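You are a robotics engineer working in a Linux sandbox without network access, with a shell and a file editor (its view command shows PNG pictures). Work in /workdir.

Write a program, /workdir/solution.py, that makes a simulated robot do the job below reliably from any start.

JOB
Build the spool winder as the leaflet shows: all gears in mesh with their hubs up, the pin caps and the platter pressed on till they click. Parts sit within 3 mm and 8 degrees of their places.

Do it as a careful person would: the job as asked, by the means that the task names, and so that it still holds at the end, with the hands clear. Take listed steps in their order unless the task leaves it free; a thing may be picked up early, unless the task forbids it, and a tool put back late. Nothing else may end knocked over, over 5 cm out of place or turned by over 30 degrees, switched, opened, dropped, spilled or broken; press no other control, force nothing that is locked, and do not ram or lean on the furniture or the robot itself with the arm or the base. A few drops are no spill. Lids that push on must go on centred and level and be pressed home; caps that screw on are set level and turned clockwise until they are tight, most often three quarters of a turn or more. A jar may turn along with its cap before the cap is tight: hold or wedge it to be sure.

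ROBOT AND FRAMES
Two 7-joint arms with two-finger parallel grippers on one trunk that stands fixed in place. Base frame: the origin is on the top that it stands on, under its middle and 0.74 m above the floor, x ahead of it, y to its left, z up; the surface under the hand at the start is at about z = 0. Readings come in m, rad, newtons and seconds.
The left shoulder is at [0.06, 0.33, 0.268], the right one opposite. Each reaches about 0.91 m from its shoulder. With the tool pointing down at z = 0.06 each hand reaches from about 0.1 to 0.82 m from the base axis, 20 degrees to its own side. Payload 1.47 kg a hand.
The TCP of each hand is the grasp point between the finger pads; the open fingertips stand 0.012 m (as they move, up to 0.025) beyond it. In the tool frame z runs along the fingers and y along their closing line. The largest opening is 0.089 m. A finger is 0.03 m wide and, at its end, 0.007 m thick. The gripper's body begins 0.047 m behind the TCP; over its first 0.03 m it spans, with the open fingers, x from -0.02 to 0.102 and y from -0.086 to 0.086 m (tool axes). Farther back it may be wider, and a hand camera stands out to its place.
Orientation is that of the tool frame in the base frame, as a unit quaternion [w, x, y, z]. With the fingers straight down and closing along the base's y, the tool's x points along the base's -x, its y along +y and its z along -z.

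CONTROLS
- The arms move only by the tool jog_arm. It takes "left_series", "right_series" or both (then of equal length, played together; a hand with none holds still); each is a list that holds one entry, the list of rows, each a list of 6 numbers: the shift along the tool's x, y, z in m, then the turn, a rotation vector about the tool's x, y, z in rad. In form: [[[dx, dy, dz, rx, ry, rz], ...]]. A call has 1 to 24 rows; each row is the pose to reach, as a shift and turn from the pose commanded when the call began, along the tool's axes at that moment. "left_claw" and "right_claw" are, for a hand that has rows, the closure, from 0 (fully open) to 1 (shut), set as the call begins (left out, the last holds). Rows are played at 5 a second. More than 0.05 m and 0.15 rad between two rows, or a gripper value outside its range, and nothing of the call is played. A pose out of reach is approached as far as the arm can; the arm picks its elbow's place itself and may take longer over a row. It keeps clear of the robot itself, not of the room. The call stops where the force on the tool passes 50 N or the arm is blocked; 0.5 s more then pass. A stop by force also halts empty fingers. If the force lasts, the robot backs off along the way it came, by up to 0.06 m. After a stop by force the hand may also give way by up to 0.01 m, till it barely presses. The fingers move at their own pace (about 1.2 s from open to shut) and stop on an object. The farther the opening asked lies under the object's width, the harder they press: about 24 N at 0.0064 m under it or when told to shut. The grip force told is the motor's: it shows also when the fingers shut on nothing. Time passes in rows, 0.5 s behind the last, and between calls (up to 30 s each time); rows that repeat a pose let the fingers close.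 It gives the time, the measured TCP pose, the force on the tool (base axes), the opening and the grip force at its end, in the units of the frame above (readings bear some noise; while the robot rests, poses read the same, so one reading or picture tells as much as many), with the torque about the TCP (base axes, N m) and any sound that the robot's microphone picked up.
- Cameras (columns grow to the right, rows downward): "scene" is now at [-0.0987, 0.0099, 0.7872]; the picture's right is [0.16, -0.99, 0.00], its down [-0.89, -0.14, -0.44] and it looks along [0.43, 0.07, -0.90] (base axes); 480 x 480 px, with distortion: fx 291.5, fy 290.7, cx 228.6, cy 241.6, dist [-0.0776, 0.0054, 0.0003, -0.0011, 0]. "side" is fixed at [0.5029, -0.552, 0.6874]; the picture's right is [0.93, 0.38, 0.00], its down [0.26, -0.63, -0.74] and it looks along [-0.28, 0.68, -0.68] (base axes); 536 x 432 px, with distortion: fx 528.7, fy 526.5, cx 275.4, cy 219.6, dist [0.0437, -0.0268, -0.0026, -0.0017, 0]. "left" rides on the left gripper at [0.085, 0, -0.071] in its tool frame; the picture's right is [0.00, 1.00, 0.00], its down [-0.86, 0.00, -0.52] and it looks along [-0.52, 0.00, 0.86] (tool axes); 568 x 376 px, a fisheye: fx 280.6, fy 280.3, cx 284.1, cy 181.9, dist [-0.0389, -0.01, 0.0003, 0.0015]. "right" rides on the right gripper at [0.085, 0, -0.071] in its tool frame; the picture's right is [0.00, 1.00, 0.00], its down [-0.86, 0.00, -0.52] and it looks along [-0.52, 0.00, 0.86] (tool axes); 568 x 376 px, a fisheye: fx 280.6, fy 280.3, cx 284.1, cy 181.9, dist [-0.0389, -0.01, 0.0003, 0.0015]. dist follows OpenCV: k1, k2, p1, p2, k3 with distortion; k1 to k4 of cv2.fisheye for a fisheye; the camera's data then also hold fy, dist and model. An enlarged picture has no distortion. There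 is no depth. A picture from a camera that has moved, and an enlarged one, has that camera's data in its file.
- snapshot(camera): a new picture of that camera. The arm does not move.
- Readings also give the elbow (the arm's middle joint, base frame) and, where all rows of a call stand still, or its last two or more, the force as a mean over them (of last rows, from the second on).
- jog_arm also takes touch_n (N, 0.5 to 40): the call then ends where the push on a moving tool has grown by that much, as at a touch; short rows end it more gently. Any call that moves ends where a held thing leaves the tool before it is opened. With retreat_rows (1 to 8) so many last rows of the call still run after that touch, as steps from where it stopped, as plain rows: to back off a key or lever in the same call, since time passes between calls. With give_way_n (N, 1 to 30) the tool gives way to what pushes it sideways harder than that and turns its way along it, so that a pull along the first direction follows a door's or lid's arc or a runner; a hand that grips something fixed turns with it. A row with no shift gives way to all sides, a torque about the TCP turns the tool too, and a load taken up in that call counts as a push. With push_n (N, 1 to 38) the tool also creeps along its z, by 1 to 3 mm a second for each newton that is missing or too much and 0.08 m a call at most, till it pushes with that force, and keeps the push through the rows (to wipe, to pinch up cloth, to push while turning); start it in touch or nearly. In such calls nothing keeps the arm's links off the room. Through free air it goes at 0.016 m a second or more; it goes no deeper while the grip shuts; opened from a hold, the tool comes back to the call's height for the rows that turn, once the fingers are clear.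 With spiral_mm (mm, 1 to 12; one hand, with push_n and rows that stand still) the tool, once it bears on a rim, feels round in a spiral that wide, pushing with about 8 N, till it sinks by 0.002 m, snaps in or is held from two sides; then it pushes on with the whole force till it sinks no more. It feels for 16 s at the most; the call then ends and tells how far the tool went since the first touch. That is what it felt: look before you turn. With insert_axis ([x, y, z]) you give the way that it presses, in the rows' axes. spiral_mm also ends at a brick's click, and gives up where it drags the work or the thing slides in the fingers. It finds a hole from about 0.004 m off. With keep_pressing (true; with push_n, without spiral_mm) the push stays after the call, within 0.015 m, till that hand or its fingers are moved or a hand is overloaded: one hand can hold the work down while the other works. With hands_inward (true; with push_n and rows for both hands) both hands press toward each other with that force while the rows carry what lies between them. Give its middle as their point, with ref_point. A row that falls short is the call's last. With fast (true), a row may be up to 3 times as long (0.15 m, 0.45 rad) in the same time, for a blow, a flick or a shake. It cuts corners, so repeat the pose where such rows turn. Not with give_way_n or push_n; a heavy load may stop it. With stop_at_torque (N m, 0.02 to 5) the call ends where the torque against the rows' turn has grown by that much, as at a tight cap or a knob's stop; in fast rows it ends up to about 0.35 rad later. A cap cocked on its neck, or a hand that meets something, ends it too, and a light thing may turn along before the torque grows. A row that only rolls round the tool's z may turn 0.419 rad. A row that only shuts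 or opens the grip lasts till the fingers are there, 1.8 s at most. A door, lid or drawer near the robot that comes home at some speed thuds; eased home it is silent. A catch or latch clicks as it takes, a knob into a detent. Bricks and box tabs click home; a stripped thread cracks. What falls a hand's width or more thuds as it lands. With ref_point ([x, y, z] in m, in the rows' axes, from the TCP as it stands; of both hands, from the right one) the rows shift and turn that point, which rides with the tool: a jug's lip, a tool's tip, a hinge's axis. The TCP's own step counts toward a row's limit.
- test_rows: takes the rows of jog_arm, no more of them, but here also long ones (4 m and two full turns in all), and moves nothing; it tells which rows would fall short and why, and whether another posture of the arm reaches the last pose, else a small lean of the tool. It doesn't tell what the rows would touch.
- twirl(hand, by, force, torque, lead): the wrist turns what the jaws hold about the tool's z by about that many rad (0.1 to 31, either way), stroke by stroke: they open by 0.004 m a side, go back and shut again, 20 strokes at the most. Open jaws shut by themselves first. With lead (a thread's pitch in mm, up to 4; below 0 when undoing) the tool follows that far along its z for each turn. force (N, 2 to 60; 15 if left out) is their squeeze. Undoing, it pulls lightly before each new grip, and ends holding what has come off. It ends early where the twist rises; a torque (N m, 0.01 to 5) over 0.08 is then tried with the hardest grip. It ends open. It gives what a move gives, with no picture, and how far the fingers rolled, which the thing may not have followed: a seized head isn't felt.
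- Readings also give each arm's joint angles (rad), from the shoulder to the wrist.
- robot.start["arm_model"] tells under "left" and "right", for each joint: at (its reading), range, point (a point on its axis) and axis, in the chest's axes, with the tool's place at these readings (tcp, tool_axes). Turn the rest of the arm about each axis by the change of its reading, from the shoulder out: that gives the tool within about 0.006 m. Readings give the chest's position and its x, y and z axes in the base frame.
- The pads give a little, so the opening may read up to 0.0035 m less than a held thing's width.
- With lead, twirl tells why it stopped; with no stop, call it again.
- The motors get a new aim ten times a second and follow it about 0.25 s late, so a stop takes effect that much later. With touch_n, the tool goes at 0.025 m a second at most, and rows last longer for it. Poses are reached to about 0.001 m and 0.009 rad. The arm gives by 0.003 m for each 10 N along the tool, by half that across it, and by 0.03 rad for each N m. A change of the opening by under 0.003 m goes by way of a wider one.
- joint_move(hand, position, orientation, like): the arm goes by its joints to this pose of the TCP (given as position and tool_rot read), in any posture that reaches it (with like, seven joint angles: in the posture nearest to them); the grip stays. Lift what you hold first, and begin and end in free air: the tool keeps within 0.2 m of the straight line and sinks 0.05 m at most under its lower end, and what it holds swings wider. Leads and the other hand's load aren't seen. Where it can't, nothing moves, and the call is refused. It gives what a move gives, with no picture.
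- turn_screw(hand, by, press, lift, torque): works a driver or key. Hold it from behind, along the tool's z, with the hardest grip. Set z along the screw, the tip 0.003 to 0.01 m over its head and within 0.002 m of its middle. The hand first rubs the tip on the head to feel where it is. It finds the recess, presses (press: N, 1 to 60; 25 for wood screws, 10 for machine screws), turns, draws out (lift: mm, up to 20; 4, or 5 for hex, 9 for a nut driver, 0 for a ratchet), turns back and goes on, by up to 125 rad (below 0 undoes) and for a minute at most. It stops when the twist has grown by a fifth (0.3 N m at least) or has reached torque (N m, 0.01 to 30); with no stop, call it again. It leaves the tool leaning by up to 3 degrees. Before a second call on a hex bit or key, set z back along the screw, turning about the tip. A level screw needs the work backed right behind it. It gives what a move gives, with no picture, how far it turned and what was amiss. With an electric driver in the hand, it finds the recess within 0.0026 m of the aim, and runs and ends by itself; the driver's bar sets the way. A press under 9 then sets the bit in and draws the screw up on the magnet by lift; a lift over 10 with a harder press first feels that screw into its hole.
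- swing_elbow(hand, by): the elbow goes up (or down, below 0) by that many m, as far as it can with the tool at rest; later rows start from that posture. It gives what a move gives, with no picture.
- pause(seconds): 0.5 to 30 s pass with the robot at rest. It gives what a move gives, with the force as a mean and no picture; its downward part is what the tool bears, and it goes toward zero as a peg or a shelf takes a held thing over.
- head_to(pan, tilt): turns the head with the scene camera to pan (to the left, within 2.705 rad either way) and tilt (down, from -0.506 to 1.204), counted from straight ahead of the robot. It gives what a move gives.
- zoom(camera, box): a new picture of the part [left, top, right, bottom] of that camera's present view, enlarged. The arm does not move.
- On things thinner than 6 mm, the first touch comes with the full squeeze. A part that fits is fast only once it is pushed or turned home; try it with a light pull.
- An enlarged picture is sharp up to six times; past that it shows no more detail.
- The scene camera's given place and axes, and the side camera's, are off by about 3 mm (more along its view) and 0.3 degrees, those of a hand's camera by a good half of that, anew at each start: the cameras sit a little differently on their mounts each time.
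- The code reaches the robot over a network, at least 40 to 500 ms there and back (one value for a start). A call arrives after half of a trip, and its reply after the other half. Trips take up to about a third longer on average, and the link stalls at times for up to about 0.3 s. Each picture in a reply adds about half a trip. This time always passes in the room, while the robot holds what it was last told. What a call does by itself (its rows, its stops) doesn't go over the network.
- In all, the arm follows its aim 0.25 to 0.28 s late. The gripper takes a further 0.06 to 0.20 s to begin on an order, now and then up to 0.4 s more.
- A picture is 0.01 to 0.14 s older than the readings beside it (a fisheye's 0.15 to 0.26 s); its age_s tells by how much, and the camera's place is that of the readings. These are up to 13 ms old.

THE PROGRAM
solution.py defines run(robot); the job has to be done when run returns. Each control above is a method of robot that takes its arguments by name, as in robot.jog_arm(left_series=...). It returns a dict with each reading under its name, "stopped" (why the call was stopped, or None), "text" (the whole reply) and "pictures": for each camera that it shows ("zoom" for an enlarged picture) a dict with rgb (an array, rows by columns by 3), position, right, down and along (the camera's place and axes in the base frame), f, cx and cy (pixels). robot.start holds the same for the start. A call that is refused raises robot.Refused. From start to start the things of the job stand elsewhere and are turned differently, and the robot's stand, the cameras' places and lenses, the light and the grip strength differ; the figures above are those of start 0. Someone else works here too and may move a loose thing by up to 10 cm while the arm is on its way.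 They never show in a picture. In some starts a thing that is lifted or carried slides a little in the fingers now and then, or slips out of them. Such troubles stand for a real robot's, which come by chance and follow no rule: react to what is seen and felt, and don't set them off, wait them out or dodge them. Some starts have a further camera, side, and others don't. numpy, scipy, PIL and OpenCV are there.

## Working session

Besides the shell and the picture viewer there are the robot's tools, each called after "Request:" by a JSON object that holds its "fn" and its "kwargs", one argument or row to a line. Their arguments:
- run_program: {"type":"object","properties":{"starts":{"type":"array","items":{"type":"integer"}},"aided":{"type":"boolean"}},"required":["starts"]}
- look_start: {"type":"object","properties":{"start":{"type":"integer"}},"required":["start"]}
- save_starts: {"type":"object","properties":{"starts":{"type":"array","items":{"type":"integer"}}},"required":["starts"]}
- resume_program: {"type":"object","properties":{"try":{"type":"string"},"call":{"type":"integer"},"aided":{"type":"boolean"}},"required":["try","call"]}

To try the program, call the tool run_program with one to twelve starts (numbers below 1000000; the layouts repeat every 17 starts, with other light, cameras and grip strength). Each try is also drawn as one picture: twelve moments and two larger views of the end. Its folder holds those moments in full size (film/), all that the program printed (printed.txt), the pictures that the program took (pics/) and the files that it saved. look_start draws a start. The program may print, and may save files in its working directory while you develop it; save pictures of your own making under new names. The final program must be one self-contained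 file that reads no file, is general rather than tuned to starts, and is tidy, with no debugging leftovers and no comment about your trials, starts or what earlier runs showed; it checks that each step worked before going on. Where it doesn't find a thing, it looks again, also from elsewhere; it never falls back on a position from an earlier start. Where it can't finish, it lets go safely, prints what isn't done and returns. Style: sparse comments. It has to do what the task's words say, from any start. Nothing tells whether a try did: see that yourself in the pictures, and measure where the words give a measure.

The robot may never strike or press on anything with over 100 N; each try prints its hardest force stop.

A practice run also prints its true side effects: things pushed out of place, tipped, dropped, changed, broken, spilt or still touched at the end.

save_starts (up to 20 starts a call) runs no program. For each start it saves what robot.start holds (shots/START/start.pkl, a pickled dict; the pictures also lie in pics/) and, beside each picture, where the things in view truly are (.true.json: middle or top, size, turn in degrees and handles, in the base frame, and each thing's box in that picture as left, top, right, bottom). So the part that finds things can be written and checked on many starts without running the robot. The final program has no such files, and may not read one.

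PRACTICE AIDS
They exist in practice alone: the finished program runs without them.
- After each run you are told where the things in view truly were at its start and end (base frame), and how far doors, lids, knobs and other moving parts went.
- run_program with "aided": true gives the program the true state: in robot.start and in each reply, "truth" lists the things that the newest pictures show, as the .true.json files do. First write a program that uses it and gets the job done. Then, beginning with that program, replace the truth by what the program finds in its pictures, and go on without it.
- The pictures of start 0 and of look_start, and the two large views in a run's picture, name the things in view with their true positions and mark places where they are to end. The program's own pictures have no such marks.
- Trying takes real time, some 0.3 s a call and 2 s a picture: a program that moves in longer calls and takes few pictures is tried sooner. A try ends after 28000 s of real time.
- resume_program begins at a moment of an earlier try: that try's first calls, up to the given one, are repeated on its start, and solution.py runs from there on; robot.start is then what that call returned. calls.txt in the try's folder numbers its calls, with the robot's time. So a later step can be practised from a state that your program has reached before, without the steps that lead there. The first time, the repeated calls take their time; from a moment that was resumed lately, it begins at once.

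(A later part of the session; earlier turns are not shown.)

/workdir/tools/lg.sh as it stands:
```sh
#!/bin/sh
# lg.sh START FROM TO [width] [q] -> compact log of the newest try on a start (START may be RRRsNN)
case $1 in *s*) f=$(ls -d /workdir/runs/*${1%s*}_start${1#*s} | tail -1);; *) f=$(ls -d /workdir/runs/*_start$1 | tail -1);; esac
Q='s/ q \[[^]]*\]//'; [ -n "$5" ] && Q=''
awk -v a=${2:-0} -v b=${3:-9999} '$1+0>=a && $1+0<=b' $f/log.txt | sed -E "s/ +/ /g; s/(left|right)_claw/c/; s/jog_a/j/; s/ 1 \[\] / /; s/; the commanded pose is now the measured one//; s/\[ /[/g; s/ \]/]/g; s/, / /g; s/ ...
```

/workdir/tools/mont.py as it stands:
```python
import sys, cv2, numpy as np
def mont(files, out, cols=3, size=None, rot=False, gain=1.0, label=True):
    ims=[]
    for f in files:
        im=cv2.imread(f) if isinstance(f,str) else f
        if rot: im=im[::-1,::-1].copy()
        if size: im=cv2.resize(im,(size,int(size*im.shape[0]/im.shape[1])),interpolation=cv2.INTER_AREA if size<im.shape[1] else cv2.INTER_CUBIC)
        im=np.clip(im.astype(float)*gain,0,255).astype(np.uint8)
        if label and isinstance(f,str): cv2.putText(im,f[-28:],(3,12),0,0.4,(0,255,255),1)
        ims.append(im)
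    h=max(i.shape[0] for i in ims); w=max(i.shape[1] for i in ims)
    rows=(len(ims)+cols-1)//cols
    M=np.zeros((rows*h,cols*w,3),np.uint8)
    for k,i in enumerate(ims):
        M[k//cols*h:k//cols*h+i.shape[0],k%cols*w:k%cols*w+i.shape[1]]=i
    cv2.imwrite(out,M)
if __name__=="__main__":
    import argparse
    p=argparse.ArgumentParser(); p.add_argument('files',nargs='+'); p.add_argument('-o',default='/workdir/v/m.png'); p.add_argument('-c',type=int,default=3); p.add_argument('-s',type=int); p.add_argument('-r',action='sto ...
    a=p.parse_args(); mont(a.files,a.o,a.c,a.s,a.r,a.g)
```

```bash
cd /workdir && tools/lg.sh 26s114 105 160 220
```

```text
 105 145 fit base (195.6 51.1 -0.5 y13.6 t0.0) q0.67
 105 145 fit base (195.6 51.5 0.0 y13.5 t0.0) q0.63
 105 145 fit sun gear (195.9 52.4 54.0 y26.4 t0.0) q0.26
 106 148 j r 2 [0.28 0.57 0.01] -> [204.3 80.4 119.9] F [0.6 0.0 -0.1] w 0.0123 23.8 
 107 152 j r 19 [0.03 -0.21 36.] {touch_n: 6} -> [204.3 80. 87.1] F [0.2 0.2 0.8] w 0.0123 23.7 TOUCH 
 107 152 short -0.5 [0.25 -0.1]
 108 153 j r 1 [0. 0. 0.] {c: 0.81} -> [204.2 79.9 87.] F [-0.3 -0.5 0.3] w 0.0174 0.1 
 109 155 j r 4 [0. 0. -20.] -> [204.9 79.9 106.8] F [0.0 0.8 -0.7] w 0.0174 0.0 
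 110 156 j r 4 [0. 0. -62.9] -> [203.7 79.6 170.1] F [0.3 -0.4 -0.5] w 0.0174 0.1 
 111 156 fit base (195.8 50.5 0.0 y14.3 t0.0) q0.63
 111 156 fit base (195.9 50.5 0.0 y14.4 t0.0) q0.62
 111 156 fit sun gear (195.5 50.2 54.0 y26.3 t0.0) q0.32
 111 156 fit bush (203.5 79.2 54.8 y-45.6 t0.0) q0.51
 111 156 ===== bush
 111 156 == approach right 8.8 (312.4 -208.9 34.2 y30.0 t180.0) [0.45 -0.61 0. 2.76 0. 1. -0.08]
 112 160 joint r -> [313.2 -208.3 169.9] F [-0.3 -0.2 0.0] w 0.0174 0.1 
 113 160 fit bush (312.5 -208.8 -0.0 y0.0 t0.0) q0.03
 113 160 fit bush (314.6 -205.2 -0.0 y0.0 t0.0) q0.56
 113 160 fit bush (314.6 -205.2 -0.0 y0.0 t0.0) q0.55
 114 164 j r 8 [3.77 -2.14 117.8] {c: 0.73} -> [314.4 -205. 52.4] F [-0.3 0.6 -0.1] w 0.0241 0.0 
 115 164 fit bush (314.5 -205.4 0.0 y0.0 t0.0) q0.32
 115 164 fit bush (314.9 -205.2 -0.1 y0.0 t0.0) q0.66
 115 164 fit bush (314.9 -205.2 -0.1 y0.0 t0.0) q0.66
 116 166 j r 5 [0.34 0.19 18.] {touch_n: 5} -> [315.1 -205.2 34.7] F [0.0 0.4 0.2] w 0.0241 0.1 
 117 167 j r 1 [0. 0. 0.] {c: 1.0} -> [315. -205.2 34.8] F [-0.1 -0.6 0.4] w 0.012 23.7 
 118 167 fit bush (315.1 -205.3 0.0 y-0.0 t0.1) q0.41
 118 167 fit bush (315.4 -204.5 0.0 y-0.0 t0.4) q0.61
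 118 167 fit bush (315.4 -204.5 0.0 y-0.0 t0.4) q0.62
 118 167 grasp (0.7 -0.4 34.8 y30.3 t179.6) [315.33 -204.58 10.] TRUE [317. -204. 10.] y-32.0 t0 z0.0
 119 170 j r 7 [0. 0. -135.8] -> [315.6 -204.4 171.4] F [0.1 -0.4 -0.4] w 0.012 23.8 
 120 171 j r 1 [0.33 3.99 0.] -> [317.2 -207.9 170.1] F [0.2 -0.7 -0.5] w 0.012 23.3 
 121 172 j r 1 [0. 0. 0.] -> [317.6 -207.5 170.3] F [0.3 -0.5 0.2] w 0.012 23.2 
 122 174 j r 4 [0. 0. 0.] {c: 0.64} -> [317.7 -207.5 170.2] F [0.1 0.5 -0.7] w 0.0321 0.0 {heard: thud}
 123 176 j r 1 [0. 0. 0.] {c: 1.0} -> [317.6 -207.5 170.2] F [0.0 1.1 0.2] w 0.0 19.5 
 123 176 !! bush: INJECTED over table
 124 177 j r 1 [0. 0. 0.] {c: 0.81} -> [317.6 -207.5 170.1] F [-0.2 -0.1 0.0] w 0.0167 0.2 
 124 177 == survey for [bush]
 124 177 == approach right 0.1 (360.0 -165.1 250.0 y45.0 t180.0) [0.5 -0.46 0. 2.33 0. 1.27 -0.28]
 125 178 joint r -> [360.8 -164.5 280.7] F [-0.5 -0.1 -0.2] w 0.0167 0.0 
 127 178 fallen bush [306.43 -276.01 6.25] t88 q0.35 True TRUE [309. -277. 6.] y-10.0 t90 z-0.002
 127 178 fallen bush [311.04 -270.36 22.39] t70 q0.43 P True TRUE [309. -277. 6.] y-10.0 t90 z-0.002
 127 178 == found [(plane 391 -9 0) (pin c 294 -73 0) (ring  179 215 0) (platt 370 343 0) (pin c 458 -187 0) (plane 138 -124 0) (plane 246 -122 0) (pin c 252 -247 0) (bush 312 -261 19)] (195.9 50.5 0.0 y14.4 t0.0) missin
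 127 178 == approach right 10.0 (310.3 -279.3 45.1 y85.3 t134.2) [0.16 -0.41 -0.88 2.74 0.39 1.15 -2.34]
 128 190 joint r -> [303.3 -368.6 132.] F [1.1 -0.5 0.1] w 0.0167 0.0 
 129 190 fit bush (311.7 -261.5 20.4 y-92.6 t69.5) q0.05
 129 190 fit bush (309.5 -259.4 21.7 y-92.5 t69.7) q0.15
 129 190 fit bush (308.3 -273.7 21.9 y-92.3 t71.1) q0.28
 130 192 j r 7 [-7.13 -3.05 94.03] {c: 0.73} -> [304.7 -305.9 62.2] F [0.2 0.4 -0.4] w 0.0241 0.1 
 131 192 fit bush (308.5 -273.5 16.5 y-92.3 t71.0) q0.18
 131 192 fit bush (308.5 -272.3 22.6 y-93.2 t68.0) q0.23
 131 192 fit bush (308.7 -271.3 23.6 y-92.5 t70.4) q0.29
 132 195 j r 6 [3.08 -0.19 20.15] {touch_n: 5} -> [307.1 -288.9 50.5] F [-0.8 -1.3 0.1] w 0.0241 0.1 
 133 197 j r 1 [0. 0. 0.] {c: 1.0} -> [307. -289.1 50.5] F [0.5 0.3 0.0] w 0.0001 19.2 
 134 198 j r 1 [0. 0. 0.] {c: 0.73} -> [307. -289.1 50.5] F [-0.5 0.1 0.6] w 0.024 0.1 
 134 198 !! bush: the fingers missed the bush
 135 200 j r 4 [0. -0. -20.] -> [305.7 -302.8 63.6] F [-0.3 0.6 -0.1] w 0.024 0.0 
 136 202 j r 6 [-0. 0. -106.42] -> [298.6 -381.4 137.9] F [0.3 0.0 -0.2] w 0.024 0.1 
 137 203 j r 5 [0. 0. -20.] -> [297.6 -394.8 151.4] F [0.8 0.9 -0.2] w 0.024 0.0 
 138 204 j r 2 [-0. -0. -30.] -> [296.6 -415.7 172.8] F [-0.3 -0.2 0.3] w 0.024 0.0 
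 138 204 == approach right 10.6 (305.4 -289.4 49.6 y79.6 t134.2) [-1.1 -0.34 0.31 2.76 0.72 1.37 -2.63]
 139 206 joint r -> [297.8 -396.1 170.9] F [0.4 -0.4 0.0] w 0.024 0.0 
 140 208 joint r -> [290.2 -374.2 133.5] F [0.3 1.0 0.5] w 0.024 0.1 
 141 208 fit bush (308.2 -271.2 23.4 y-92.6 t70.2) q0.20
 141 208 fit bush (307.4 -276.3 24.5 y-93.0 t69.2) q0.30
 141 208 fit bush (307.4 -276.2 24.3 y-92.9 t69.3) q0.30
 142 210 j r 7 [-2.81 -0.37 96.55] {c: 0.73} -> [301.4 -309.4 63.6] F [-0.6 -0.9 -0.6] w 0.024 0.0 
 143 210 fit bush (307.2 -276.4 28.8 y-92.8 t69.8) q0.14
 143 210 fit bush (309.3 -273.9 25.2 y-92.5 t70.6) q0.15
 143 210 fit bush (307.8 -272.9 27.3 y-93.2 t68.3) q0.28
 144 213 j r 6 [4.59 -0.16 19.9] {touch_n: 5} -> [304.9 -291.1 53.6] F [-0.5 0.0 -0.2] w 0.024 0.1 
 145 214 j r 1 [0. 0. 0.] {c: 1.0} -> [304.8 -291.3 53.6] F [-0.2 0.4 0.9] w 0.0 19.5 
 146 216 j r 1 [0. 0. 0.] {c: 0.73} -> [304.9 -291.2 53.6] F [-0.9 0.9 0.7] w 0.024 0.0 
 146 216 !! bush: the fingers missed the bush
 147 218 j r 5 [-0. 0. -20.] -> [302.3 -304.4 67.3] F [-0.6 -0.2 1.1] w 0.024 0.1 
 148 220 j r 6 [0. 0. -102.42] -> [288.9 -376.2 138.4] F [-0.6 -1.0 -0.2] w 0.024 0.1 
 149 221 j r 5 [-0. 0. -20.] -> [285.7 -390.8 153.7] F [0.8 -0.5 0.3] w 0.024 0.0 
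 150 222 j r 2 [-0. -0. -30.] -> [283. -413.4 173.8] F [0.1 -1.8 -0.6] w 0.024 0.0 
 150 222 == approach right 10.9 (304.5 -290.8 53.6 y79.5 t134.2) [-1.08 -0.35 0.29 2.76 0.72 1.37 -2.62]
 151 224 joint r -> [289.9 -373.2 134.8] F [0.0 -0.3 0.0] w 0.024 0.1 
 152 224 fit bush (308.1 -272.9 26.8 y-93.3 t68.3) q0.15
 152 224 fit bush (307.5 -276.0 24.6 y-92.5 t70.6) q0.29
 152 224 fit bush (307.5 -276.5 24.5 y-92.8 t69.6) q0.30
 153 226 j r 7 [-4.67 0.31 96.13] {c: 0.73} -> [302.1 -308. 64.7] F [1.0 0.5 -0.6] w 0.024 0.0 
 154 226 fit bush (307.3 -276.6 28.0 y-92.9 t69.5) q0.13
 154 226 fit bush (309.4 -274.4 27.4 y-92.6 t70.2) q0.15
 154 226 fit bush (308.0 -272.7 27.2 y-93.2 t68.3) q0.28
 155 229 j r 6 [4.73 -0.2 20.45] {touch_n: 5} -> [305.7 -290.4 54.] F [0.5 0.1 -0.4] w 0.024 0.2 
 156 230 j r 1 [0. 0. 0.] {c: 1.0} -> [305.6 -290.5 53.9] F [-0.6 -0.2 0.0] w 0.0 19.6 
 157 232 j r 1 [0. 0. 0.] {c: 0.73} -> [305.6 -290.5 53.9] F [0.2 0.3 -0.1] w 0.024 0.1 
 157 232 !! bush: the fingers missed the bush
 158 234 j r 4 [-0. 0. -20.] -> [302.5 -304.4 66.8] F [0.1 0.2 -0.5] w 0.024 0.1 
 159 236 j r 6 [-0. 0. -102.53] -> [288.3 -376.1 139.6] F [-0.3 -0.6 -0.8] w 0.024 0.0 
 160 237 j r 5 [0. 0. -20.] -> [287.1 -391.4 153.8] F [-0.3 0.9 -0.2] w 0.024 0.1 
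```

```bash
cd /workdir && cat tools/vw.py && cat tools/lib.py && cat tools/fallen2.py && python3 tools/vw.py 26s114 127 129 131
```

```text
import sys,pickle,glob,cv2,numpy as np,argparse
from lib import mont,folder
p=argparse.ArgumentParser();p.add_argument('run');p.add_argument('calls',nargs='*');p.add_argument('-c',type=int,default=4);p.add_argument('-s',type=int,default=450);p.add_argument('-n',action='store_true');p.add_argument('-g',type=float,default=1.2)
a=p.parse_args()
V=pickle.load(open(folder(a.run)+'/views.pkl','rb'))
want=set()
for c in a.calls:
    x=list(map(int,c.split('-')));want|=set(range(x[0],x[-1]+1))
ims=[]
for v in V:
    if want and v['call'] not in want: continue
    im=cv2.imdecode(v['png'],1);k=a.s/im.shape[1];im=cv2.resize(im,None,fx=k,fy=k,interpolation=cv2.INTER_AREA if k<1 else cv2.INTER_CUBIC)
    if not a.n:
        for m in v['marks']:
            for u in m[3]: im[int((u[1]+.5)*k),int((u[0]+.5)*k)]=(255,0,255)
    cv2.putText(im,'%d '%v['call']+' '.join('%s %.2f'%(m[0][:6],m[2]) for m in v['marks'][:5]),(3,12),0,.42,(0,255,255),1);ims.append(im)
mont(ims,'/workdir/v/m.png',a.c,gain=a.g)
import sys,pickle,glob,time; sys.path[:0]=['/workdir/tools']
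exec(compile(''.join(open(f).read() for f in sorted(glob.glob('/workdir/src/*.py'))),'/workdir/solution.py','exec'))
from mont import mont
from lay import truth
np.set_printoptions(precision=2,suppress=True,linewidth=190)
def ps(p): return "(%.1f %.1f %.1f y%.1f t%.1f)" % (*(origin(p) * 1e3), np.degrees(yaw_of(p)), np.degrees(tilt_of(p)))
def folder(run):
    """'s24' = newest try on start 24; 13 or '13' = run 13; '18s24' = both"""
    a,_,b=str(run).partition('s')
    return sorted(glob.glob('/workdir/runs/%s_start%s'%('%03d'%int(a) if a else '*',b or '*')))[-1]
def views(run):
    V={}
    for v in pickle.load(open(folder(run)+'/views.pkl','rb')):
        V[v['call']]=v
    return V
def mkview(v):
    SH={s.name:s for s in (BASE,SUN,BUSH,PLANET,CAP,RING,PLATTER)}
    def sh(n,r):
        if n in SH: return SH[n]
        half=r/MM-30; return Shape("fingers",[Block([(half + x, y, z) for x, z in ((0.5, -1), (10, -1), (24, 60), (0.5, 60)) for y in (-15, 15)], 2)],[(half+30,60)],(0,0,0))
    return View(dict(v,rgb=cv2.imdecode(v['png'],1)[...,::-1]),v['pose'],[(sh(n,r),p) for n,r,p in v['screens']])
NAMES = {"winder base": BASE, "sun gear": SUN, "bronze bush": BUSH, "planet gear": PLANET, "pin cap": CAP, "ring gear": RING, "spool platter": PLATTER}
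def true_parts(s):
    return [(NAMES[t['name']],upright([*t['centre'][:2],0],np.radians(t['yaw']-90))@shift(-X*.0045*(t['name']=='winder base'))) for t in truth(s%17) if t['name'] in NAMES]
import os; os.environ['OMP_NUM_THREADS']='1'
from lib import *
import re
cv2.setNumThreads(1)
SH={s.name:s for s in (SUN,BUSH,PLANET,CAP,RING,PLATTER)}
def cases(d):
    if '024' in d: return [(c,None) for c in {'87':range(221,242)}.get(d[-2:],[])]
    return sorted({(int(m[1]),m[2]) for m in re.finditer(r'(?m)^ *(\d+) +\d+ +fallen ([a-z ]+) \[',open(d+'/log.txt').read())})
def one(d):
    C=cases(d)
    if not C: return []
    V={v['call']:v for v in pickle.load(open(d+'/views.pkl','rb'))};out=[];nf=0
    for c,name in C:
        if c not in V: continue
        v=V[c];w=mkview(v);mid=np.array(w.rgb.shape[1::-1])/2
        T=[t for t in v['truth'] if t['name'] in NAMES and t['name']!='winder base' and name in (None,NAMES[t['name']].name) and norm(w.project(np.array(t['centre']))-mid)<70]
        if name is None and not T: continue
        t=min(T,key=lambda t:norm(w.project(np.array(t['centre']))-mid)) if T else None
        nf+=t is None
        if t is None and nf>7: continue
        sh=SH[name] if name else NAMES[t['name']];t0=time.time();s=''
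        for prop,z in ((0,0),(1,0),(1,DECK+.01)):
            p,q=locate_fallen(w,sh,w.on_level(mid,z+sh.height/2),prop)
            s+=' | t%3.0f q%.2f z%4.1f'%(np.degrees(tilt_of(p)),q,sh.lowest(p)*1e3)+(' e%4.1f'%(norm(apply(p,sh.middle)-t['centre'])*1e3) if t else '')
        out.append('%s %d %s %s%s %.0fs'%(d[-10:].replace('_start','s'),c,sh.name[:5],'T%3d z%2.0f'%(t['tilt'],t['centre'][2]*1e3) if t else 'none',s,time.time()-t0))
    return out
if __name__=='__main__':
    from multiprocessing import Pool
    for o in Pool(2).imap(one,sorted(sum((glob.glob('/workdir/runs/%03d_*'%int(r)) for r in sys.argv[1:]),[]))):
        for l in o: print(l,flush=True)
```

View /workdir/v/m.png

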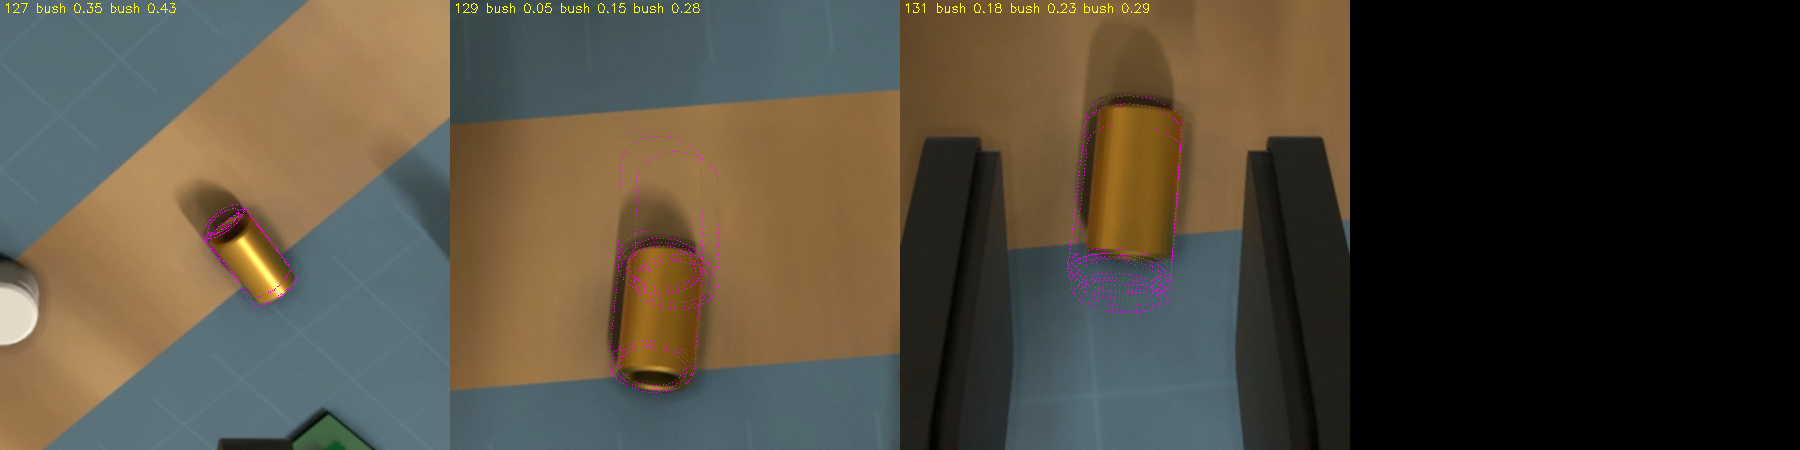

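```bash
cd /workdir && tools/lg.sh 26s104 72 150 200 | grep -v " fit \| j [lr] " | head -50; echo; tools/lg.sh 26s105 85 150 200 | grep -v " fit \| j [lr] " | head -30
```

```text
 72 85 grasp (-0.6 -0.7 34.3 y90.2 t179.6) [213.83 -41.36 10.] TRUE [215. -41. 10.] y-75.0 t0 z0.0
 73 88 == approach right load 7.0 (314.6 186.8 88.3 y32.3 t179.6) [1.1 0.4 0.02 1.69 -0. 1.05 0.55]
 74 90 joint r -> [315.2 186.6 170.4] F [0.1 0.4 0.4] w 0.012 27.7 
 78 94 !! bush: INJECTED over base
 79 96 == survey for [bush]
 79 96 == approach right 0.3 (359.6 134.9 250.0 y-45.0 t180.0) [1. 0.26 0. 1.56 0. 1.32 1.78]
 80 98 joint r -> [359.2 135.1 280.6] F [0.7 -0.6 0.8] w 0.0168 0.0 
 82 98 fallen bush [302.2 161.3 10.] t0 q0.00 True TRUE [317. 149. 60.] y-165.0 t90 z0.052
 82 98 fallen bush [317.17 150.65 59.04] t86 q0.61 P True TRUE [317. 149. 60.] y-165.0 t90 z0.052
 82 98 == found [(plane 433 9 0) (pin c 421 73 0) (pin c 359 -82 0) (bush 589 -86 0) (plane 166 177 0) (pin c 227 64 0) (platt 384 366 0) (ring  223 369 0) (plane 406 -177 0) (bush 320 141 60)] (288.2
 82 98 == approach left 58.6 (316.2 156.0 83.4 y-75.5 t145.6) [0.28 -0.17 -0.05 2.69 2.26 -0.83 -0.91]
 83 108 joint r -> [431.4 25.9 371.3] F [-0.2 0.8 -1.4] w 0.0168 0.0 
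 84 110 joint r -> [386.9 -304.8 561.9] F [-0.2 0.8 0.4] w 0.0168 0.1 
 85 112 joint r -> [351. -329.7 603.6] F [-0.1 -0.6 0.0] w 0.0168 0.2 
 86 114 joint l -> [501.7 -2. 731.6] F [-0.2 0.9 0.5] w 0.0891 0.1 
 87 115 joint l -> [579.3 50.4 663.6] F [-0.6 -0.5 0.4] w 0.0891 0.0 
 88 117 joint l -> [611.7 86.9 552.4] F [0.3 0.4 -0.1] w 0.0891 0.1 
 89 118 joint l -> [583.3 125.6 399.5] F [-0.2 -0.3 0.2] w 0.0891 0.0 
 90 119 joint l -> [477.3 168.4 247.6] F [0.1 1.2 -0.4] w 0.0891 0.0 
 91 121 joint l -> [303.2 203.4 154.4] F [-0.1 0.3 -0.1] w 0.0891 0.1 
 95 125 !! bush: the left arm met something
 97 128 == approach left inf (314.1 155.2 84.1 y-74.1 t134.2) [-1.18 -0.61 1.46 2.69 2.76 -0.54 -1.25]
 97 128 !! bush: no hand can get at the place
 97 128 == approach left inf (314.1 155.2 84.1 y-74.1 t134.2) [-1.18 -0.61 1.46 2.69 2.76 -0.54 -1.25]
 97 128 !! bush: no hand can get at the place
 97 128 == approach right 1.8 (313.6 187.4 100.0 y17.1 t180.0) [1.11 0.4 -0. 1.68 0. 1.06 0.82]
 98 130 joint l -> [474.6 162.5 253.1] F [-0.3 -0.6 0.3] w 0.0171 0.1 
 99 131 joint l -> [578.9 119. 405.] F [-0.2 -0.1 0.2] w 0.0171 0.0 
 100 132 joint l -> [605.7 83.3 557.7] F [0.1 0.7 0.9] w 0.0171 0.1 
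 101 134 joint l -> [575.4 47.1 668.] F [0.4 0.0 0.0] w 0.0171 0.1 
 102 135 joint l -> [499.1 -2.9 734.1] F [0.1 -0.7 -0.3] w 0.0171 0.0 
 103 137 joint l -> [368.5 -58.6 781.2] F [0.1 -0.3 -0.4] w 0.0171 0.0 
 104 139 joint r -> [313.3 187.7 169.5] F [-0.1 0.3 0.7] w 0.0168 0.1 
 111 151 == survey for [base]
 113 151 == found [(plane 433 9 0) (pin c 421 73 0) (pin c 359 -82 0) (bush 589 -86 0) (plane 166 177 0) (pin c 227 64 0) (platt 384 366 0) (ring  223 369 0) (plane 406 -177 0) (bush 319 137 60)] (316
 113 151 == approach right 26.5 (315.9 149.1 83.9 y-74.1 t162.8) [0.7 0.67 0.69 1.41 -0.55 1.5 2.75]
 114 153 joint r -> [309. 186.3 149.8] F [-0.1 0.4 0.6] w 0.0227 0.0 
 115 155 joint r -> [308.6 173.6 166.1] F [-0.4 -0.1 -0.6] w 0.0227 0.2 
 116 155 !! bush: the bush is no longer where it was
 116 155 == survey for [bush]
 116 155 == approach right 0.8 (259.3 137.1 250.0 y180.0 t180.0) [1.17 0.1 0. 1.77 0. 1.27 -1.97]
 117 159 joint r -> [277. 156.4 213.6] F [0.9 -0.7 0.8] w 0.0227 0.0 
 118 162 joint r -> [259.2 137.3 280.2] F [0.1 0.9 -0.6] w 0.0227 0.1 
 120 162 fallen bush [371.3 169.12 10.] t0 q0.00 True TRUE [342. 166. 60.] y-164.0 t90 z0.052
 120 162 fallen bush [343.59 165.22 57.43] t89 q0.74 P True TRUE [342. 166. 60.] y-164.0 t90 z0.052
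 120 162 == found [(plane 433 9 0) (pin c 421 73 0) (pin c 359 -82 0) (bush 589 -86 0) (plane 166 177 0) (pin c 227 64 0) (platt 384 366 0) (ring  223 369 0) (plane 406 -177 0) (bush 339 175 60)] (316
 120 162 == approach left inf (344.4 156.3 82.8 y105.1 t134.2) [-2.99 -1.36 1.49 1.72 1.07 2.38 2.74]
 120 162 !! bush: no hand can get at the place
 120 162 == approach right 2.6 (289.7 202.7 100.0 y137.1 t180.0) [1.16 0.42 -0. 1.66 0. 1.07 -1.23]
 121 173 joint r -> [289.9 202.9 169.8] F [0.1 0.2 -0.5] w 0.0227 0.0 

 85 86 grasp (0.2 0.1 35.2 y-60.1 t178.7) [394.85 51.58 10.] TRUE [393. 54. 10.] y-134.0 t0 z0.0
 86 89 == approach left load 6.3 (172.6 -80.2 89.2 y21.7 t178.7) [-1.67 -0.07 0.38 2.29 0.01 0.93 -1.68]
 87 92 joint l -> [174.6 -80.6 169.9] F [0.5 0.4 -0.1] w 0.0117 27.8 
 91 97 !! bush: INJECTED over base
 92 98 == survey for [bush]
 92 98 == approach left 0.4 (220.5 -129.5 250.0 y-45.0 t180.0) [-1.23 0.03 -0. 1.86 0. 1.26 -0.45]
 93 100 joint l -> [220.7 -129.4 280.3] F [0.4 -0.5 -0.3] w 0.0168 0.0 
 95 100 fallen bush [182.07 -223.78 5.61] t87 q0.62 True TRUE [182. -226. 6.] y-15.0 t90 z-0.002
 95 100 == found [(plane 331 207 0) (plane 323 -16 0) (pin c 376 95 0) (pin c 431 69 0) (pin c 451 10 0) (bush 231 119 0) (platt 441 328 0) (ring  270 350 0) (plane 394 -212 0) (bush 197 -216 0) (bush
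 95 100 == approach left inf (184.8 -215.1 29.2 y-106.3 t134.2) [0.17 0.66 -1.2 2.16 2.87 -0.26 -1.83]
 95 100 !! bush: no hand can get at the place
 95 100 == approach left inf (184.8 -215.1 29.2 y-106.3 t134.2) [0.17 0.66 -1.2 2.16 2.87 -0.26 -1.83]
 95 100 !! bush: no hand can get at the place
 95 100 == approach left 1.5 (172.1 -80.0 100.0 y-158.3 t180.0) [-1.3 -0.08 0. 2.3 0. 0.92 1.46]
 96 107 joint l -> [172.2 -79.7 170.5] F [-0.6 -0.6 0.7] w 0.0168 0.1 
 103 121 == survey for [base]
 116 121 == found [(plane 331 207 0) (plane 323 -16 0) (pin c 376 95 0) (pin c 431 69 0) (pin c 451 10 0) (bush 231 119 0) (platt 441 328 0) (ring  270 350 0) (plane 394 -212 0) (bush 197 -216 0) (bus
 116 121 == approach left inf (184.8 -215.1 29.2 y-106.3 t134.2) [0.17 0.66 -1.2 2.16 2.87 -0.26 -1.83]
 116 121 !! bush: no hand can get at the place
 116 121 == approach left inf (184.8 -215.1 29.2 y-106.3 t134.2) [0.17 0.66 -1.2 2.16 2.87 -0.26 -1.83]
 116 121 !! bush: no hand can get at the place
 116 121 == approach left 1.7 (209.6 -67.4 100.0 y36.5 t180.0) [-1.21 -0.08 -0. 2.3 0. 0.92 -1.85]
 117 133 joint l -> [210.2 -67.5 170.2] F [-0.7 -0.4 -1.0] w 0.0224 0.0 
 124 144 == survey for [base]
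 126 144 == found [(plane 331 207 0) (plane 323 -16 0) (pin c 376 95 0) (pin c 431 69 0) (pin c 451 10 0) (bush 231 119 0) (platt 441 328 0) (ring  270 350 0) (plane 394 -212 0) (bush 197 -216 0) (bus
 126 144 == approach left inf (184.8 -215.1 29.2 y-106.3 t134.2) [0.17 0.66 -1.2 2.16 2.87 -0.26 -1.83]
 126 144 !! bush: no hand can get at the place
 126 144 == approach left inf (184.8 -215.1 29.2 y-106.3 t134.2) [0.17 0.66 -1.2 2.16 2.87 -0.26 -1.83]
 126 144 !! bush: no hand can get at the place
 126 144 == approach left 0.7 (212.9 -81.1 100.0 y18.9 t180.0) [-1.21 -0.03 0. 2.25 0. 0.92 -1.54]
```

```bash
cd /workdir && tools/lg.sh 26s113 158 900 170 | grep "fallen\|!!" | awk '{$2="";print}' | head -90
```

```text
161  !! planet gear: INJECTED over base
165  fallen planet gear [196.86 260.4 14.07] t125 q0.32 True TRUE [195. 263. 14.] y-142.0 t124 z-0.011
165  fallen planet gear [231.01 236.92 69.63] t107 q0.20 P True TRUE [279. 173. 64.] y148.0 t0 z0.054
186  fallen planet gear [420.46 -80.49 9.44] t179 q0.51 True TRUE [422. -79. 10.] y-77.0 t180 z0.0
205  fallen planet gear [365.16 -73.6 9.41] t179 q0.50 True TRUE [367. -73. 10.] y40.0 t180 z0.0
222  fallen planet gear [313.95 -2.32 9.37] t179 q0.55 True TRUE [315. -2. 10.] y-179.0 t180 z0.0
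241  fallen planet gear [284.67 -9.09 9.43] t179 q0.46 True TRUE [284. -12. 10.] y-67.0 t180 z0.0
262  fallen planet gear [438.68 -53.17 9.43] t179 q0.47 True TRUE [436. -54. 10.] y-8.0 t180 z0.0
276  !! planet gear: a fallen part would not stand up
282  fallen planet gear [355.83 -75.08 9.26] t179 q0.52 True TRUE [357. -74. 10.] y175.0 t180 z0.0
302  fallen planet gear [432.24 11.07 9.36] t180 q0.47 True TRUE [433. 9. 10.] y177.0 t180 z0.0
321  fallen planet gear [428.75 14.55 9.35] t179 q0.53 True TRUE [430. 16. 10.] y-39.0 t180 z0.0
341  fallen planet gear [480.38 76.04 9.41] t179 q0.53 True TRUE [478. 77. 10.] y150.0 t180 z0.0
361  fallen planet gear [458.96 18.58 9.41] t179 q0.52 True TRUE [460. 18. 10.] y38.0 t180 z0.0
382  fallen planet gear [282.09 -6.77 9.44] t179 q0.49 True TRUE [285. -8. 10.] y-94.0 t180 z0.0
396  !! planet gear: a fallen part would not stand up
402  fallen planet gear [416.31 13.24 9.41] t179 q0.52 True TRUE [418. 13. 10.] y15.0 t180 z0.0
422  fallen planet gear [353.63 -71.76 9.5] t179 q0.51 True TRUE [353. -69. 10.] y-2.0 t180 z0.0
441  fallen planet gear [386.27 -97.41 9.43] t179 q0.50 True TRUE [387. -99. 10.] y-118.0 t180 z0.0
460  fallen planet gear [389.83 -73.98 9.3] t179 q0.43 True TRUE [388. -73. 10.] y38.0 t180 z0.0
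480  fallen planet gear [432.45 14.26 9.43] t179 q0.47 True TRUE [435. 15. 10.] y70.0 t180 z0.0
500  fallen planet gear [253.56 -39.01 9.35] t179 q0.50 True TRUE [253. -40. 10.] y-88.0 t180 z0.0
515  !! planet gear: a fallen part would not stand up
522  fallen planet gear [389.94 -73.41 9.42] t179 q0.55 True TRUE [392. -74. 10.] y148.0 t180 z0.0
542  fallen planet gear [459.24 53.89 9.42] t179 q0.54 True TRUE [461. 53. 10.] y-174.0 t180 z0.0
563  fallen planet gear [401.91 -81.67 9.41] t179 q0.52 True TRUE [403. -81. 10.] y145.0 t180 z0.0
584  fallen planet gear [466.25 16.53 9.35] t179 q0.51 True TRUE [464. 18. 10.] y178.0 t180 z0.0
604  fallen planet gear [403.16 -19.98 9.5] t180 q0.35 True TRUE [406. -19. 10.] y-27.0 t180 z0.0
623  fallen planet gear [282.18 -15.7 9.36] t179 q0.51 True TRUE [282. -13. 10.] y175.0 t180 z0.0
637  !! planet gear: a fallen part would not stand up
644  fallen planet gear [384.36 -73.82 9.47] t179 q0.50 True TRUE [385. -75. 10.] y13.0 t180 z0.0
662  fallen planet gear [396.66 -77.81 9.27] t180 q0.42 True TRUE [398. -80. 10.] y-150.0 t180 z0.0
682  fallen planet gear [353.75 -104.34 9.5] t179 q0.52 True TRUE [356. -104. 10.] y-28.0 t180 z0.0
703  fallen planet gear [481.5 -38.47 9.48] t179 q0.46 True TRUE [480. -41. 10.] y22.0 t180 z0.0
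723  fallen planet gear [290.05 -41.53 9.46] t179 q0.48 True TRUE [289. -41. 10.] y-123.0 t180 z0.0
744  fallen planet gear [461.79 18.14 9.4] t180 q0.47 True TRUE [460. 18. 10.] y-3.0 t180 z0.0
760  !! planet gear: a fallen part would not stand up
766  fallen planet gear [420.1 -21.14 9.41] t179 q0.55 True TRUE [421. -20. 10.] y-159.0 t180 z0.0
785  fallen planet gear [392.3 -40.03 9.48] t179 q0.43 True TRUE [394. -41. 10.] y24.0 t180 z0.0
804  fallen planet gear [458.34 -77.27 9.37] t179 q0.45 True TRUE [457. -79. 10.] y-120.0 t180 z0.0
824  fallen planet gear [380.97 -26.25 9.38] t179 q0.47 True TRUE [380. -25. 10.] y-73.0 t180 z0.0
847  fallen planet gear [428.93 -79.7 9.51] t179 q0.47 True TRUE [431. -79. 10.] y-59.0 t180 z0.0
866  fallen planet gear [368.28 -56.33 14.03] t124 q0.32 True TRUE [370. -57. 14.] y26.0 t123 z-0.009
866  fallen planet gear [368.87 -57.69 9.28] t123 q0.45 P True TRUE [370. -57. 14.] y26.0 t123 z-0.009
883  !! planet gear: a fallen part would not stand up
888  fallen planet gear [291.05 -12.38 9.17] t1 q0.53 True TRUE [291. -14. 10.] y148.0 t0 z0.0
```

```bash
cd /workdir && tools/lg.sh 26s113 165 205 200; python3 tools/vw.py 26s113 165-205 -c 5 -s 360
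```

```text
 165 249 fallen planet gear [196.86 260.4 14.07] t125 q0.32 True TRUE [195. 263. 14.] y-142.0 t124 z-0.011
 165 249 fallen planet gear [231.01 236.92 69.63] t107 q0.20 P True TRUE [279. 173. 64.] y148.0 t0 z0.054
 165 249 == found [(pin c 511 188 0) (pin c 466 135 0) (platt 408 398 0) (ring  248 400 0) (pin c 412 -148 0) (plane 204 259 20)] (311.4 171.7 0.0 y-0.9 t0.0) missing []
 165 249 == approach right 23.4 (200.8 259.5 37.7 y-13.1 t180.0) [0.66 0.72 0.95 1.49 -0.6 1.24 1.91]
 166 274 joint r -> [287.5 209.5 190.1] F [-0.4 0.0 -0.2] w 0.026 0.0 
 167 275 joint r -> [200.8 259.9 170.1] F [0.7 0.3 -0.1] w 0.026 0.1 
 168 275 fit planet gear (204.5 258.9 19.5 y1.6 t125.2) q0.17
 168 275 fit planet gear (203.9 260.4 19.5 y1.5 t125.1) q0.29
 168 275 fit planet gear (203.9 260.4 19.5 y1.9 t125.1) q0.28
 169 278 j r 7 [-0.88 -1.53 104.6] {c: 0.48} -> [200.6 262.2 66.3] F [-0.6 -0.2 -0.1] w 0.046 0.1 
 170 278 fit planet gear (203.7 260.3 19.5 y1.7 t125.0) q0.29
 170 278 fit planet gear (203.6 260.0 19.5 y-2.3 t125.1) q0.31
 170 278 fit planet gear (203.6 260.2 19.5 y0.3 t125.1) q0.29
 171 282 j r 7 [-0.24 0.35 27.67] {touch_n: 5} -> [200.7 259.9 36.8] F [0.5 0.3 -0.8] w 0.046 0.1 
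 172 283 j r 1 [0. 0. 0.] {c: 1.0} -> [201.6 260.3 37.8] F [-1.0 0.3 -0.2] w 0.0349 21.8 
 173 285 j r 6 [0. 0. -20.] -> [200.6 259.7 58.] F [0.0 0.6 0.0] w 0.0349 21.6 
 174 287 j r 6 [0. 0. -112.27] -> [199.6 262.3 171.2] F [-0.5 -0.4 -0.6] w 0.0349 21.7 
 174 287 == approach right load 12.0 (443.8 -36.8 33.3 y66.5 t144.5) [0.93 0.98 -0.26 0.83 -0.04 1.91 -0.44]
 175 290 joint r -> [380.7 153.3 132.3] F [-0.1 0.6 0.6] w 0.0349 22.3 
 176 292 joint r -> [482.4 38.1 169.4] F [0.5 -0.5 -0.1] w 0.0349 21.6 
 177 293 joint r -> [476.3 35.8 145.2] F [-0.1 -0.6 -0.6] w 0.0349 21.8 
 178 296 j r 9 [-8.72 -0.02 124.53] -> [444. -35. 48.8] F [0.6 0.6 0.1] w 0.0349 22.1 
 179 299 j r 20 [17.43 0.04 24.42] {touch_n: 3} -> [443.6 -37.3 32.8] F [-0.2 0.1 -0.6] w 0.0349 21.9 TOUCH 
 180 300 j r 1 [0. 0. 0.] {c: 0.55} -> [443.3 -36.2 32.7] F [0.2 -0.3 0.4] w 0.0403 0.1 
 181 302 j r 4 [-0. -0. -20.] -> [449.2 -25.8 49.3] F [0.5 0.4 -0.1] w 0.0403 0.1 
 182 304 j r 7 [0. 0. -120.91] -> [478.1 39.3 147.9] F [0.0 0.3 0.8] w 0.0403 0.0 
 182 304 == survey for [planet gear]
 182 304 == approach left 0.1 (482.4 -87.4 250.0 y-45.0 t180.0) [-0.78 0.42 -0. 1.34 0. 1.38 0.01]
 183 307 joint r -> [350.3 -329.8 603.5] F [-0.8 -0.7 -1.0] w 0.0404 0.1 
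 184 309 joint l -> [482. -87.6 281.] F [0.0 -0.3 0.1] w 0.0886 0.0 
 186 309 fallen planet gear [420.46 -80.49 9.44] t179 q0.51 True TRUE [422. -79. 10.] y-77.0 t180 z0.0
 186 309 == found [(pin c 511 188 0) (pin c 466 135 0) (platt 408 398 0) (ring  248 400 0) (pin c 412 -148 0) (plane 421 -81 19)] (311.4 171.7 0.0 y-0.9 t0.0) missing []
 186 309 == approach right 5.9 (422.4 -72.9 36.4 y-102.8 t134.2) [1.14 0.98 -0.45 1. -0.06 1.9 2.53]
 187 320 joint l -> [369.2 -58.4 781.3] F [0.3 -0.1 -0.6] w 0.0886 0.0 
 188 324 joint r -> [443.3 21.1 130.1] F [-0.1 0.3 0.6] w 0.0404 0.1 
 189 324 fit planet gear (420.9 -80.5 19.2 y-167.2 t179.0) q0.24
 189 324 fit planet gear (421.7 -80.1 19.1 y-168.5 t179.0) q0.37
 189 324 fit planet gear (421.5 -79.7 19.1 y-166.8 t179.1) q0.38
 190 327 j r 8 [-0.82 -0.58 105.16] {c: 0.48} -> [427.5 -52.3 56.8] F [-0.1 0.0 -0.2] w 0.0463 0.0 
 191 327 fit planet gear (421.5 -79.8 19.2 y-166.7 t179.2) q0.42
 191 327 fit planet gear (421.6 -79.8 19.2 y-166.7 t179.2) q0.42
 191 327 fit planet gear (421.5 -79.8 19.2 y-166.6 t179.2) q0.41
 192 330 j r 7 [0.13 -0.12 27.74] {touch_n: 5} -> [422.7 -71.6 35.6] F [0.3 -0.2 -0.3] w 0.0463 0.0 
 193 332 j r 1 [0. 0. 0.] {c: 1.0} -> [422.7 -71.7 35.5] F [-0.4 0.4 0.2] w 0.0344 22.4 
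 194 334 j r 5 [14.35 0. -13.93] -> [423. -72.3 56.8] F [-0.8 -0.3 0.1] w 0.0344 22.5 
 195 336 j r 6 [0. -0. -113.61] -> [440.2 6.2 135.2] F [-0.3 -0.7 0.0] w 0.0344 21.9 
 195 336 == approach right load 13.2 (389.1 -33.2 28.9 y54.6 t144.5) [0.9 0.84 -0.14 1.06 -0.01 1.85 -0.19]
 196 341 joint r -> [435.2 34.3 143.3] F [0.9 -0.5 -0.3] w 0.0344 22.2 
 197 343 j r 9 [-8.71 0.13 128.85] -> [389.7 -33.6 43.1] F [0.4 -0.8 -0.4] w 0.0344 21.8 
 198 346 j r 20 [17.43 -0.26 24.42] {touch_n: 3} -> [389.3 -33. 29.1] F [-0.4 -0.6 0.4] w 0.0344 21.3 TOUCH 
 199 348 j r 1 [0. 0. 0.] {c: 0.56} -> [389.3 -33.1 29.] F [-0.9 -0.2 0.2] w 0.0394 0.1 
 200 349 j r 5 [0. 0. -20.] -> [395.6 -23.1 44.9] F [0.2 -0.8 -0.4] w 0.0394 0.1 
 201 352 j r 7 [0. 0. -124.64] -> [438.3 35.8 146.9] F [-0.3 0.1 -0.1] w 0.0394 0.1 
 201 352 == survey for [planet gear]
 201 352 == approach left 0.1 (422.4 -87.4 250.0 y-45.0 t180.0) [-0.86 0.26 -0. 1.57 0. 1.32 -0.07]
 202 354 joint r -> [350.2 -329.8 603.9] F [0.4 0.5 -0.8] w 0.0394 0.0 
 203 357 joint l -> [422.6 -87.9 280.6] F [-0.3 -1.0 0.7] w 0.0886 0.1 
 205 357 fallen planet gear [365.16 -73.6 9.41] t179 q0.50 True TRUE [367. -73. 10.] y40.0 t180 z0.0
 205 357 == found [(pin c 511 188 0) (pin c 466 135 0) (platt 408 398 0) (ring  248 400 0) (pin c 412 -148 0) (plane 365 -74 19)] (311.4 171.7 0.0 y-0.9 t0.0) missing []
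 205 357 == approach left 5.9 (371.9 -69.4 36.4 y-146.7 t134.2) [0.01 0.67 -0.59 1.63 -0.36 1.33 2.18]
```

View /workdir/v/m.png

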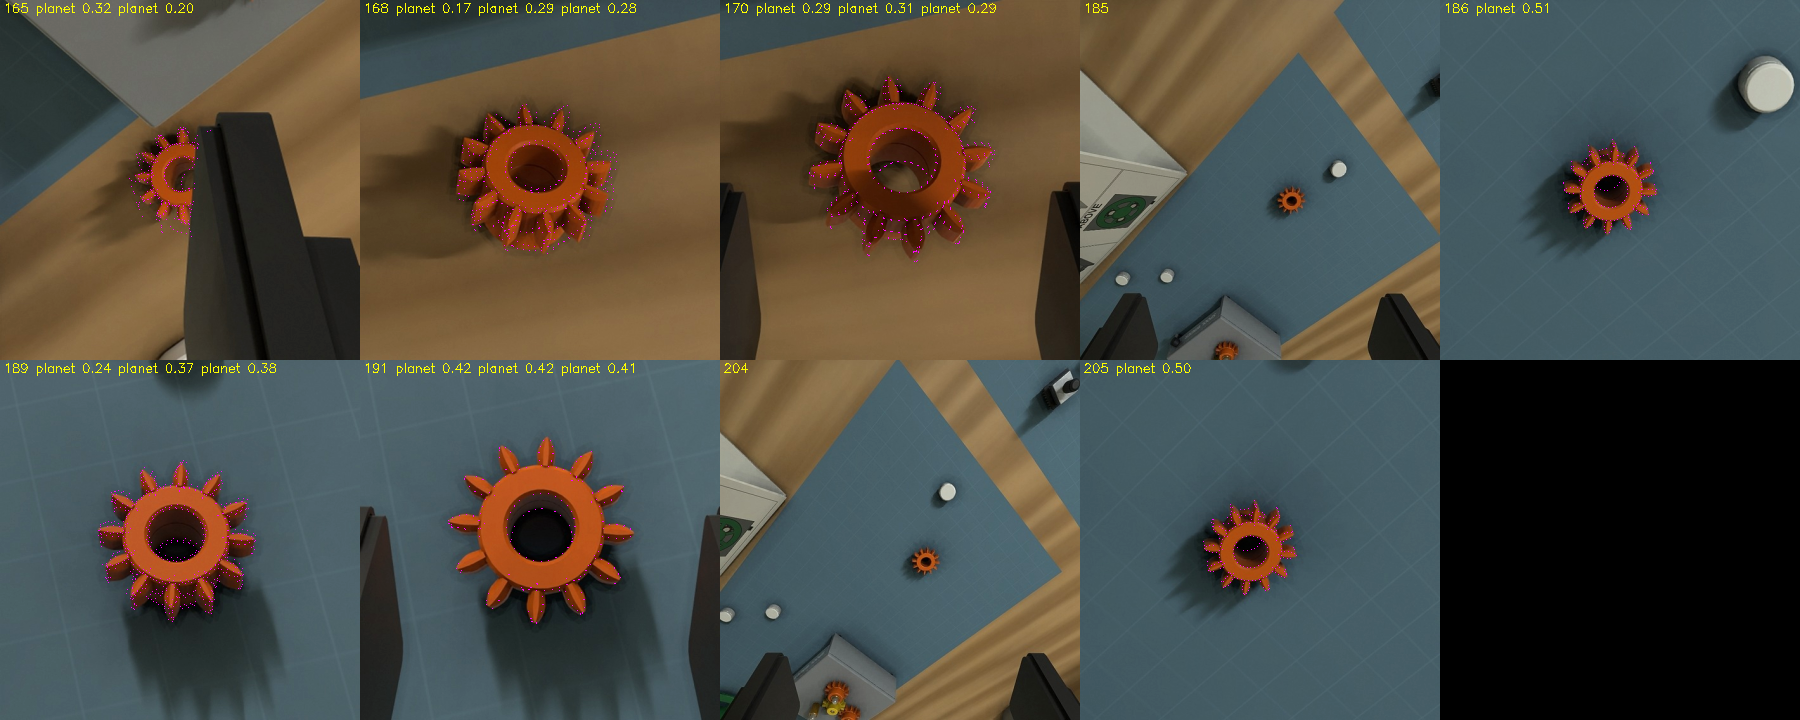

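```bash
cd /workdir; for f in runs/02[2-6]_*/log.txt; do grep -B1 "slipped out" $f | grep -v "^--" | paste - - | sed -E "s/ +/ /g; s/ q \[[^]]*\]//; s/ F \[[^]]*\]//; s|^|$(echo $f | cut -d/ -f2) |" | cut -c1-230; done
```

```text
022_start57  281 468 joint l 1 [] -> [398.8 181.1 170.7] w 0.0 15.8 stopped (left hand): the held thing left the tool; the commanded pose is now the measured one 	 281 468 !! platter: the platter slipped out of the fingers
023_start70  91 107 jog_a r 7 [ 0. 0. -131.53] -> [ 586.3 -161.8 144.9] w 0.0001 22.7 stopped in row 7 (right hand): the held thing left the tool; the commanded pose is now the measured one 	 91 107 !! bush: the bush slipped out o
023_start72  41 40 joint l 1 [] -> [383.2 177.9 174.2] w 0.0001 17.3 stopped (left hand): the held thing left the tool; the commanded pose is now the measured one {'heard': 'thud'}	 41 40 !! sun gear: the sun gear slipped out of t
023_start77  227 321 joint r 1 [] -> [346.7 171.9 169.9] w 0.0028 24.6 	 227 321 !! pin cap: the pin cap slipped out of the fingers
024_start87  210 286 jog_a r 3 [0. 0. 0.] -> [443.2 67. 99.9] w 0.0 12.2 {'hardest press of base, trunk or arm so far': '73 N', 'stops so far': 1}	 210 286 !! the pin cap slipped out of the fingers
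025_start56  54 41 joint l 1 [] -> [394.5 327.3 170. ] w 0.0 19.1 stopped (left hand): the held thing left the tool; the commanded pose is now the measured one {'heard': 'thud'}	 54 41 !! sun gear: the sun gear slipped out of the 
025_start64  53 43 joint l 1 [] -> [391.3 298.9 185.9] w 0.0002 21.1 stopped (left hand): the held thing left the tool; the commanded pose is now the measured one {'heard': 'thud'}	 53 43 !! sun gear: the sun gear slipped out of t
025_start64  109 141 joint l 1 [] -> [361.8 180.7 184.4] w 0.0 21.1 stopped (left hand): the held thing left the tool; the commanded pose is now the measured one {'heard': 'thud'}	 109 141 !! bush: the bush slipped out of the fing
025_start70  231 305 joint r 1 [] -> [294.9 140. 169.8] w 0.0 22.5 	 231 305 !! pin cap: the pin cap slipped out of the fingers
025_start73  69 75 jog_a l 7 [ 0. 0. -135.8] -> [358. 73.1 170.1] w 0.0 22.4 stopped in row 7 (left hand): the held thing left the tool; the commanded pose is now the measured one 	 69 75 !! bush: the bush slipped out of the finge
025_start73  103 136 joint l 1 [] -> [389. 301.2 169.9] w 0.0 22.7 stopped (left hand): the held thing left the tool; the commanded pose is now the measured one {'heard': 'thud'}	 103 136 !! bush: the bush slipped out of the finge
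025_start73  286 429 jog_a r 7 [ 0. -0. -139.75] -> [118. 166. 160.2] w 0.0003 23.0 stopped in row 7 (right hand): the held thing left the tool; the commanded pose is now the measured one 	 286 429 !! pin cap: the pin cap slipped 
025_start73  346 549 jog_a r 7 [ -0. 0. -139.75] -> [202.5 241.6 165.6] w 0.0 22.7 stopped in row 7 (right hand): the held thing left the tool; the commanded pose is now the measured one 	 346 549 !! pin cap: the pin cap slipped o
025_start77  234 353 joint l 1 [] -> [383.2 140.4 169.7] w 0.0015 23.7 	 234 353 !! pin cap: the pin cap slipped out of the fingers
025_start81  235 314 joint l 1 [] -> [313.5 247.9 170.3] w 0.0015 23.5 	 235 314 !! pin cap: the pin cap slipped out of the fingers
025_start81  257 361 jog_a r 6 [ 14.35 0. -13.93] -> [423.4 34.5 45.5] w 0.0 22.6 stopped in row 3 (right hand): the held thing left the tool; the commanded pose is now the measured one 	 257 361 !! pin cap: the pin cap slipped ou
025_start86  271 335 jog_a l 8 [ 0. 0. -142.95] -> [311.8 150. 170.6] w 0.0001 23.1 	 271 335 !! pin cap: the pin cap slipped out of the fingers
026_start102  345 600 jog_a r 8 [ 0. 0. -142.95] -> [412.2 154.3 161.3] w 0.0001 22.8 stopped in row 8 (right hand): the held thing left the tool; the commanded pose is now the measured one 	 345 600 !! pin cap: the pin cap slippe
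```

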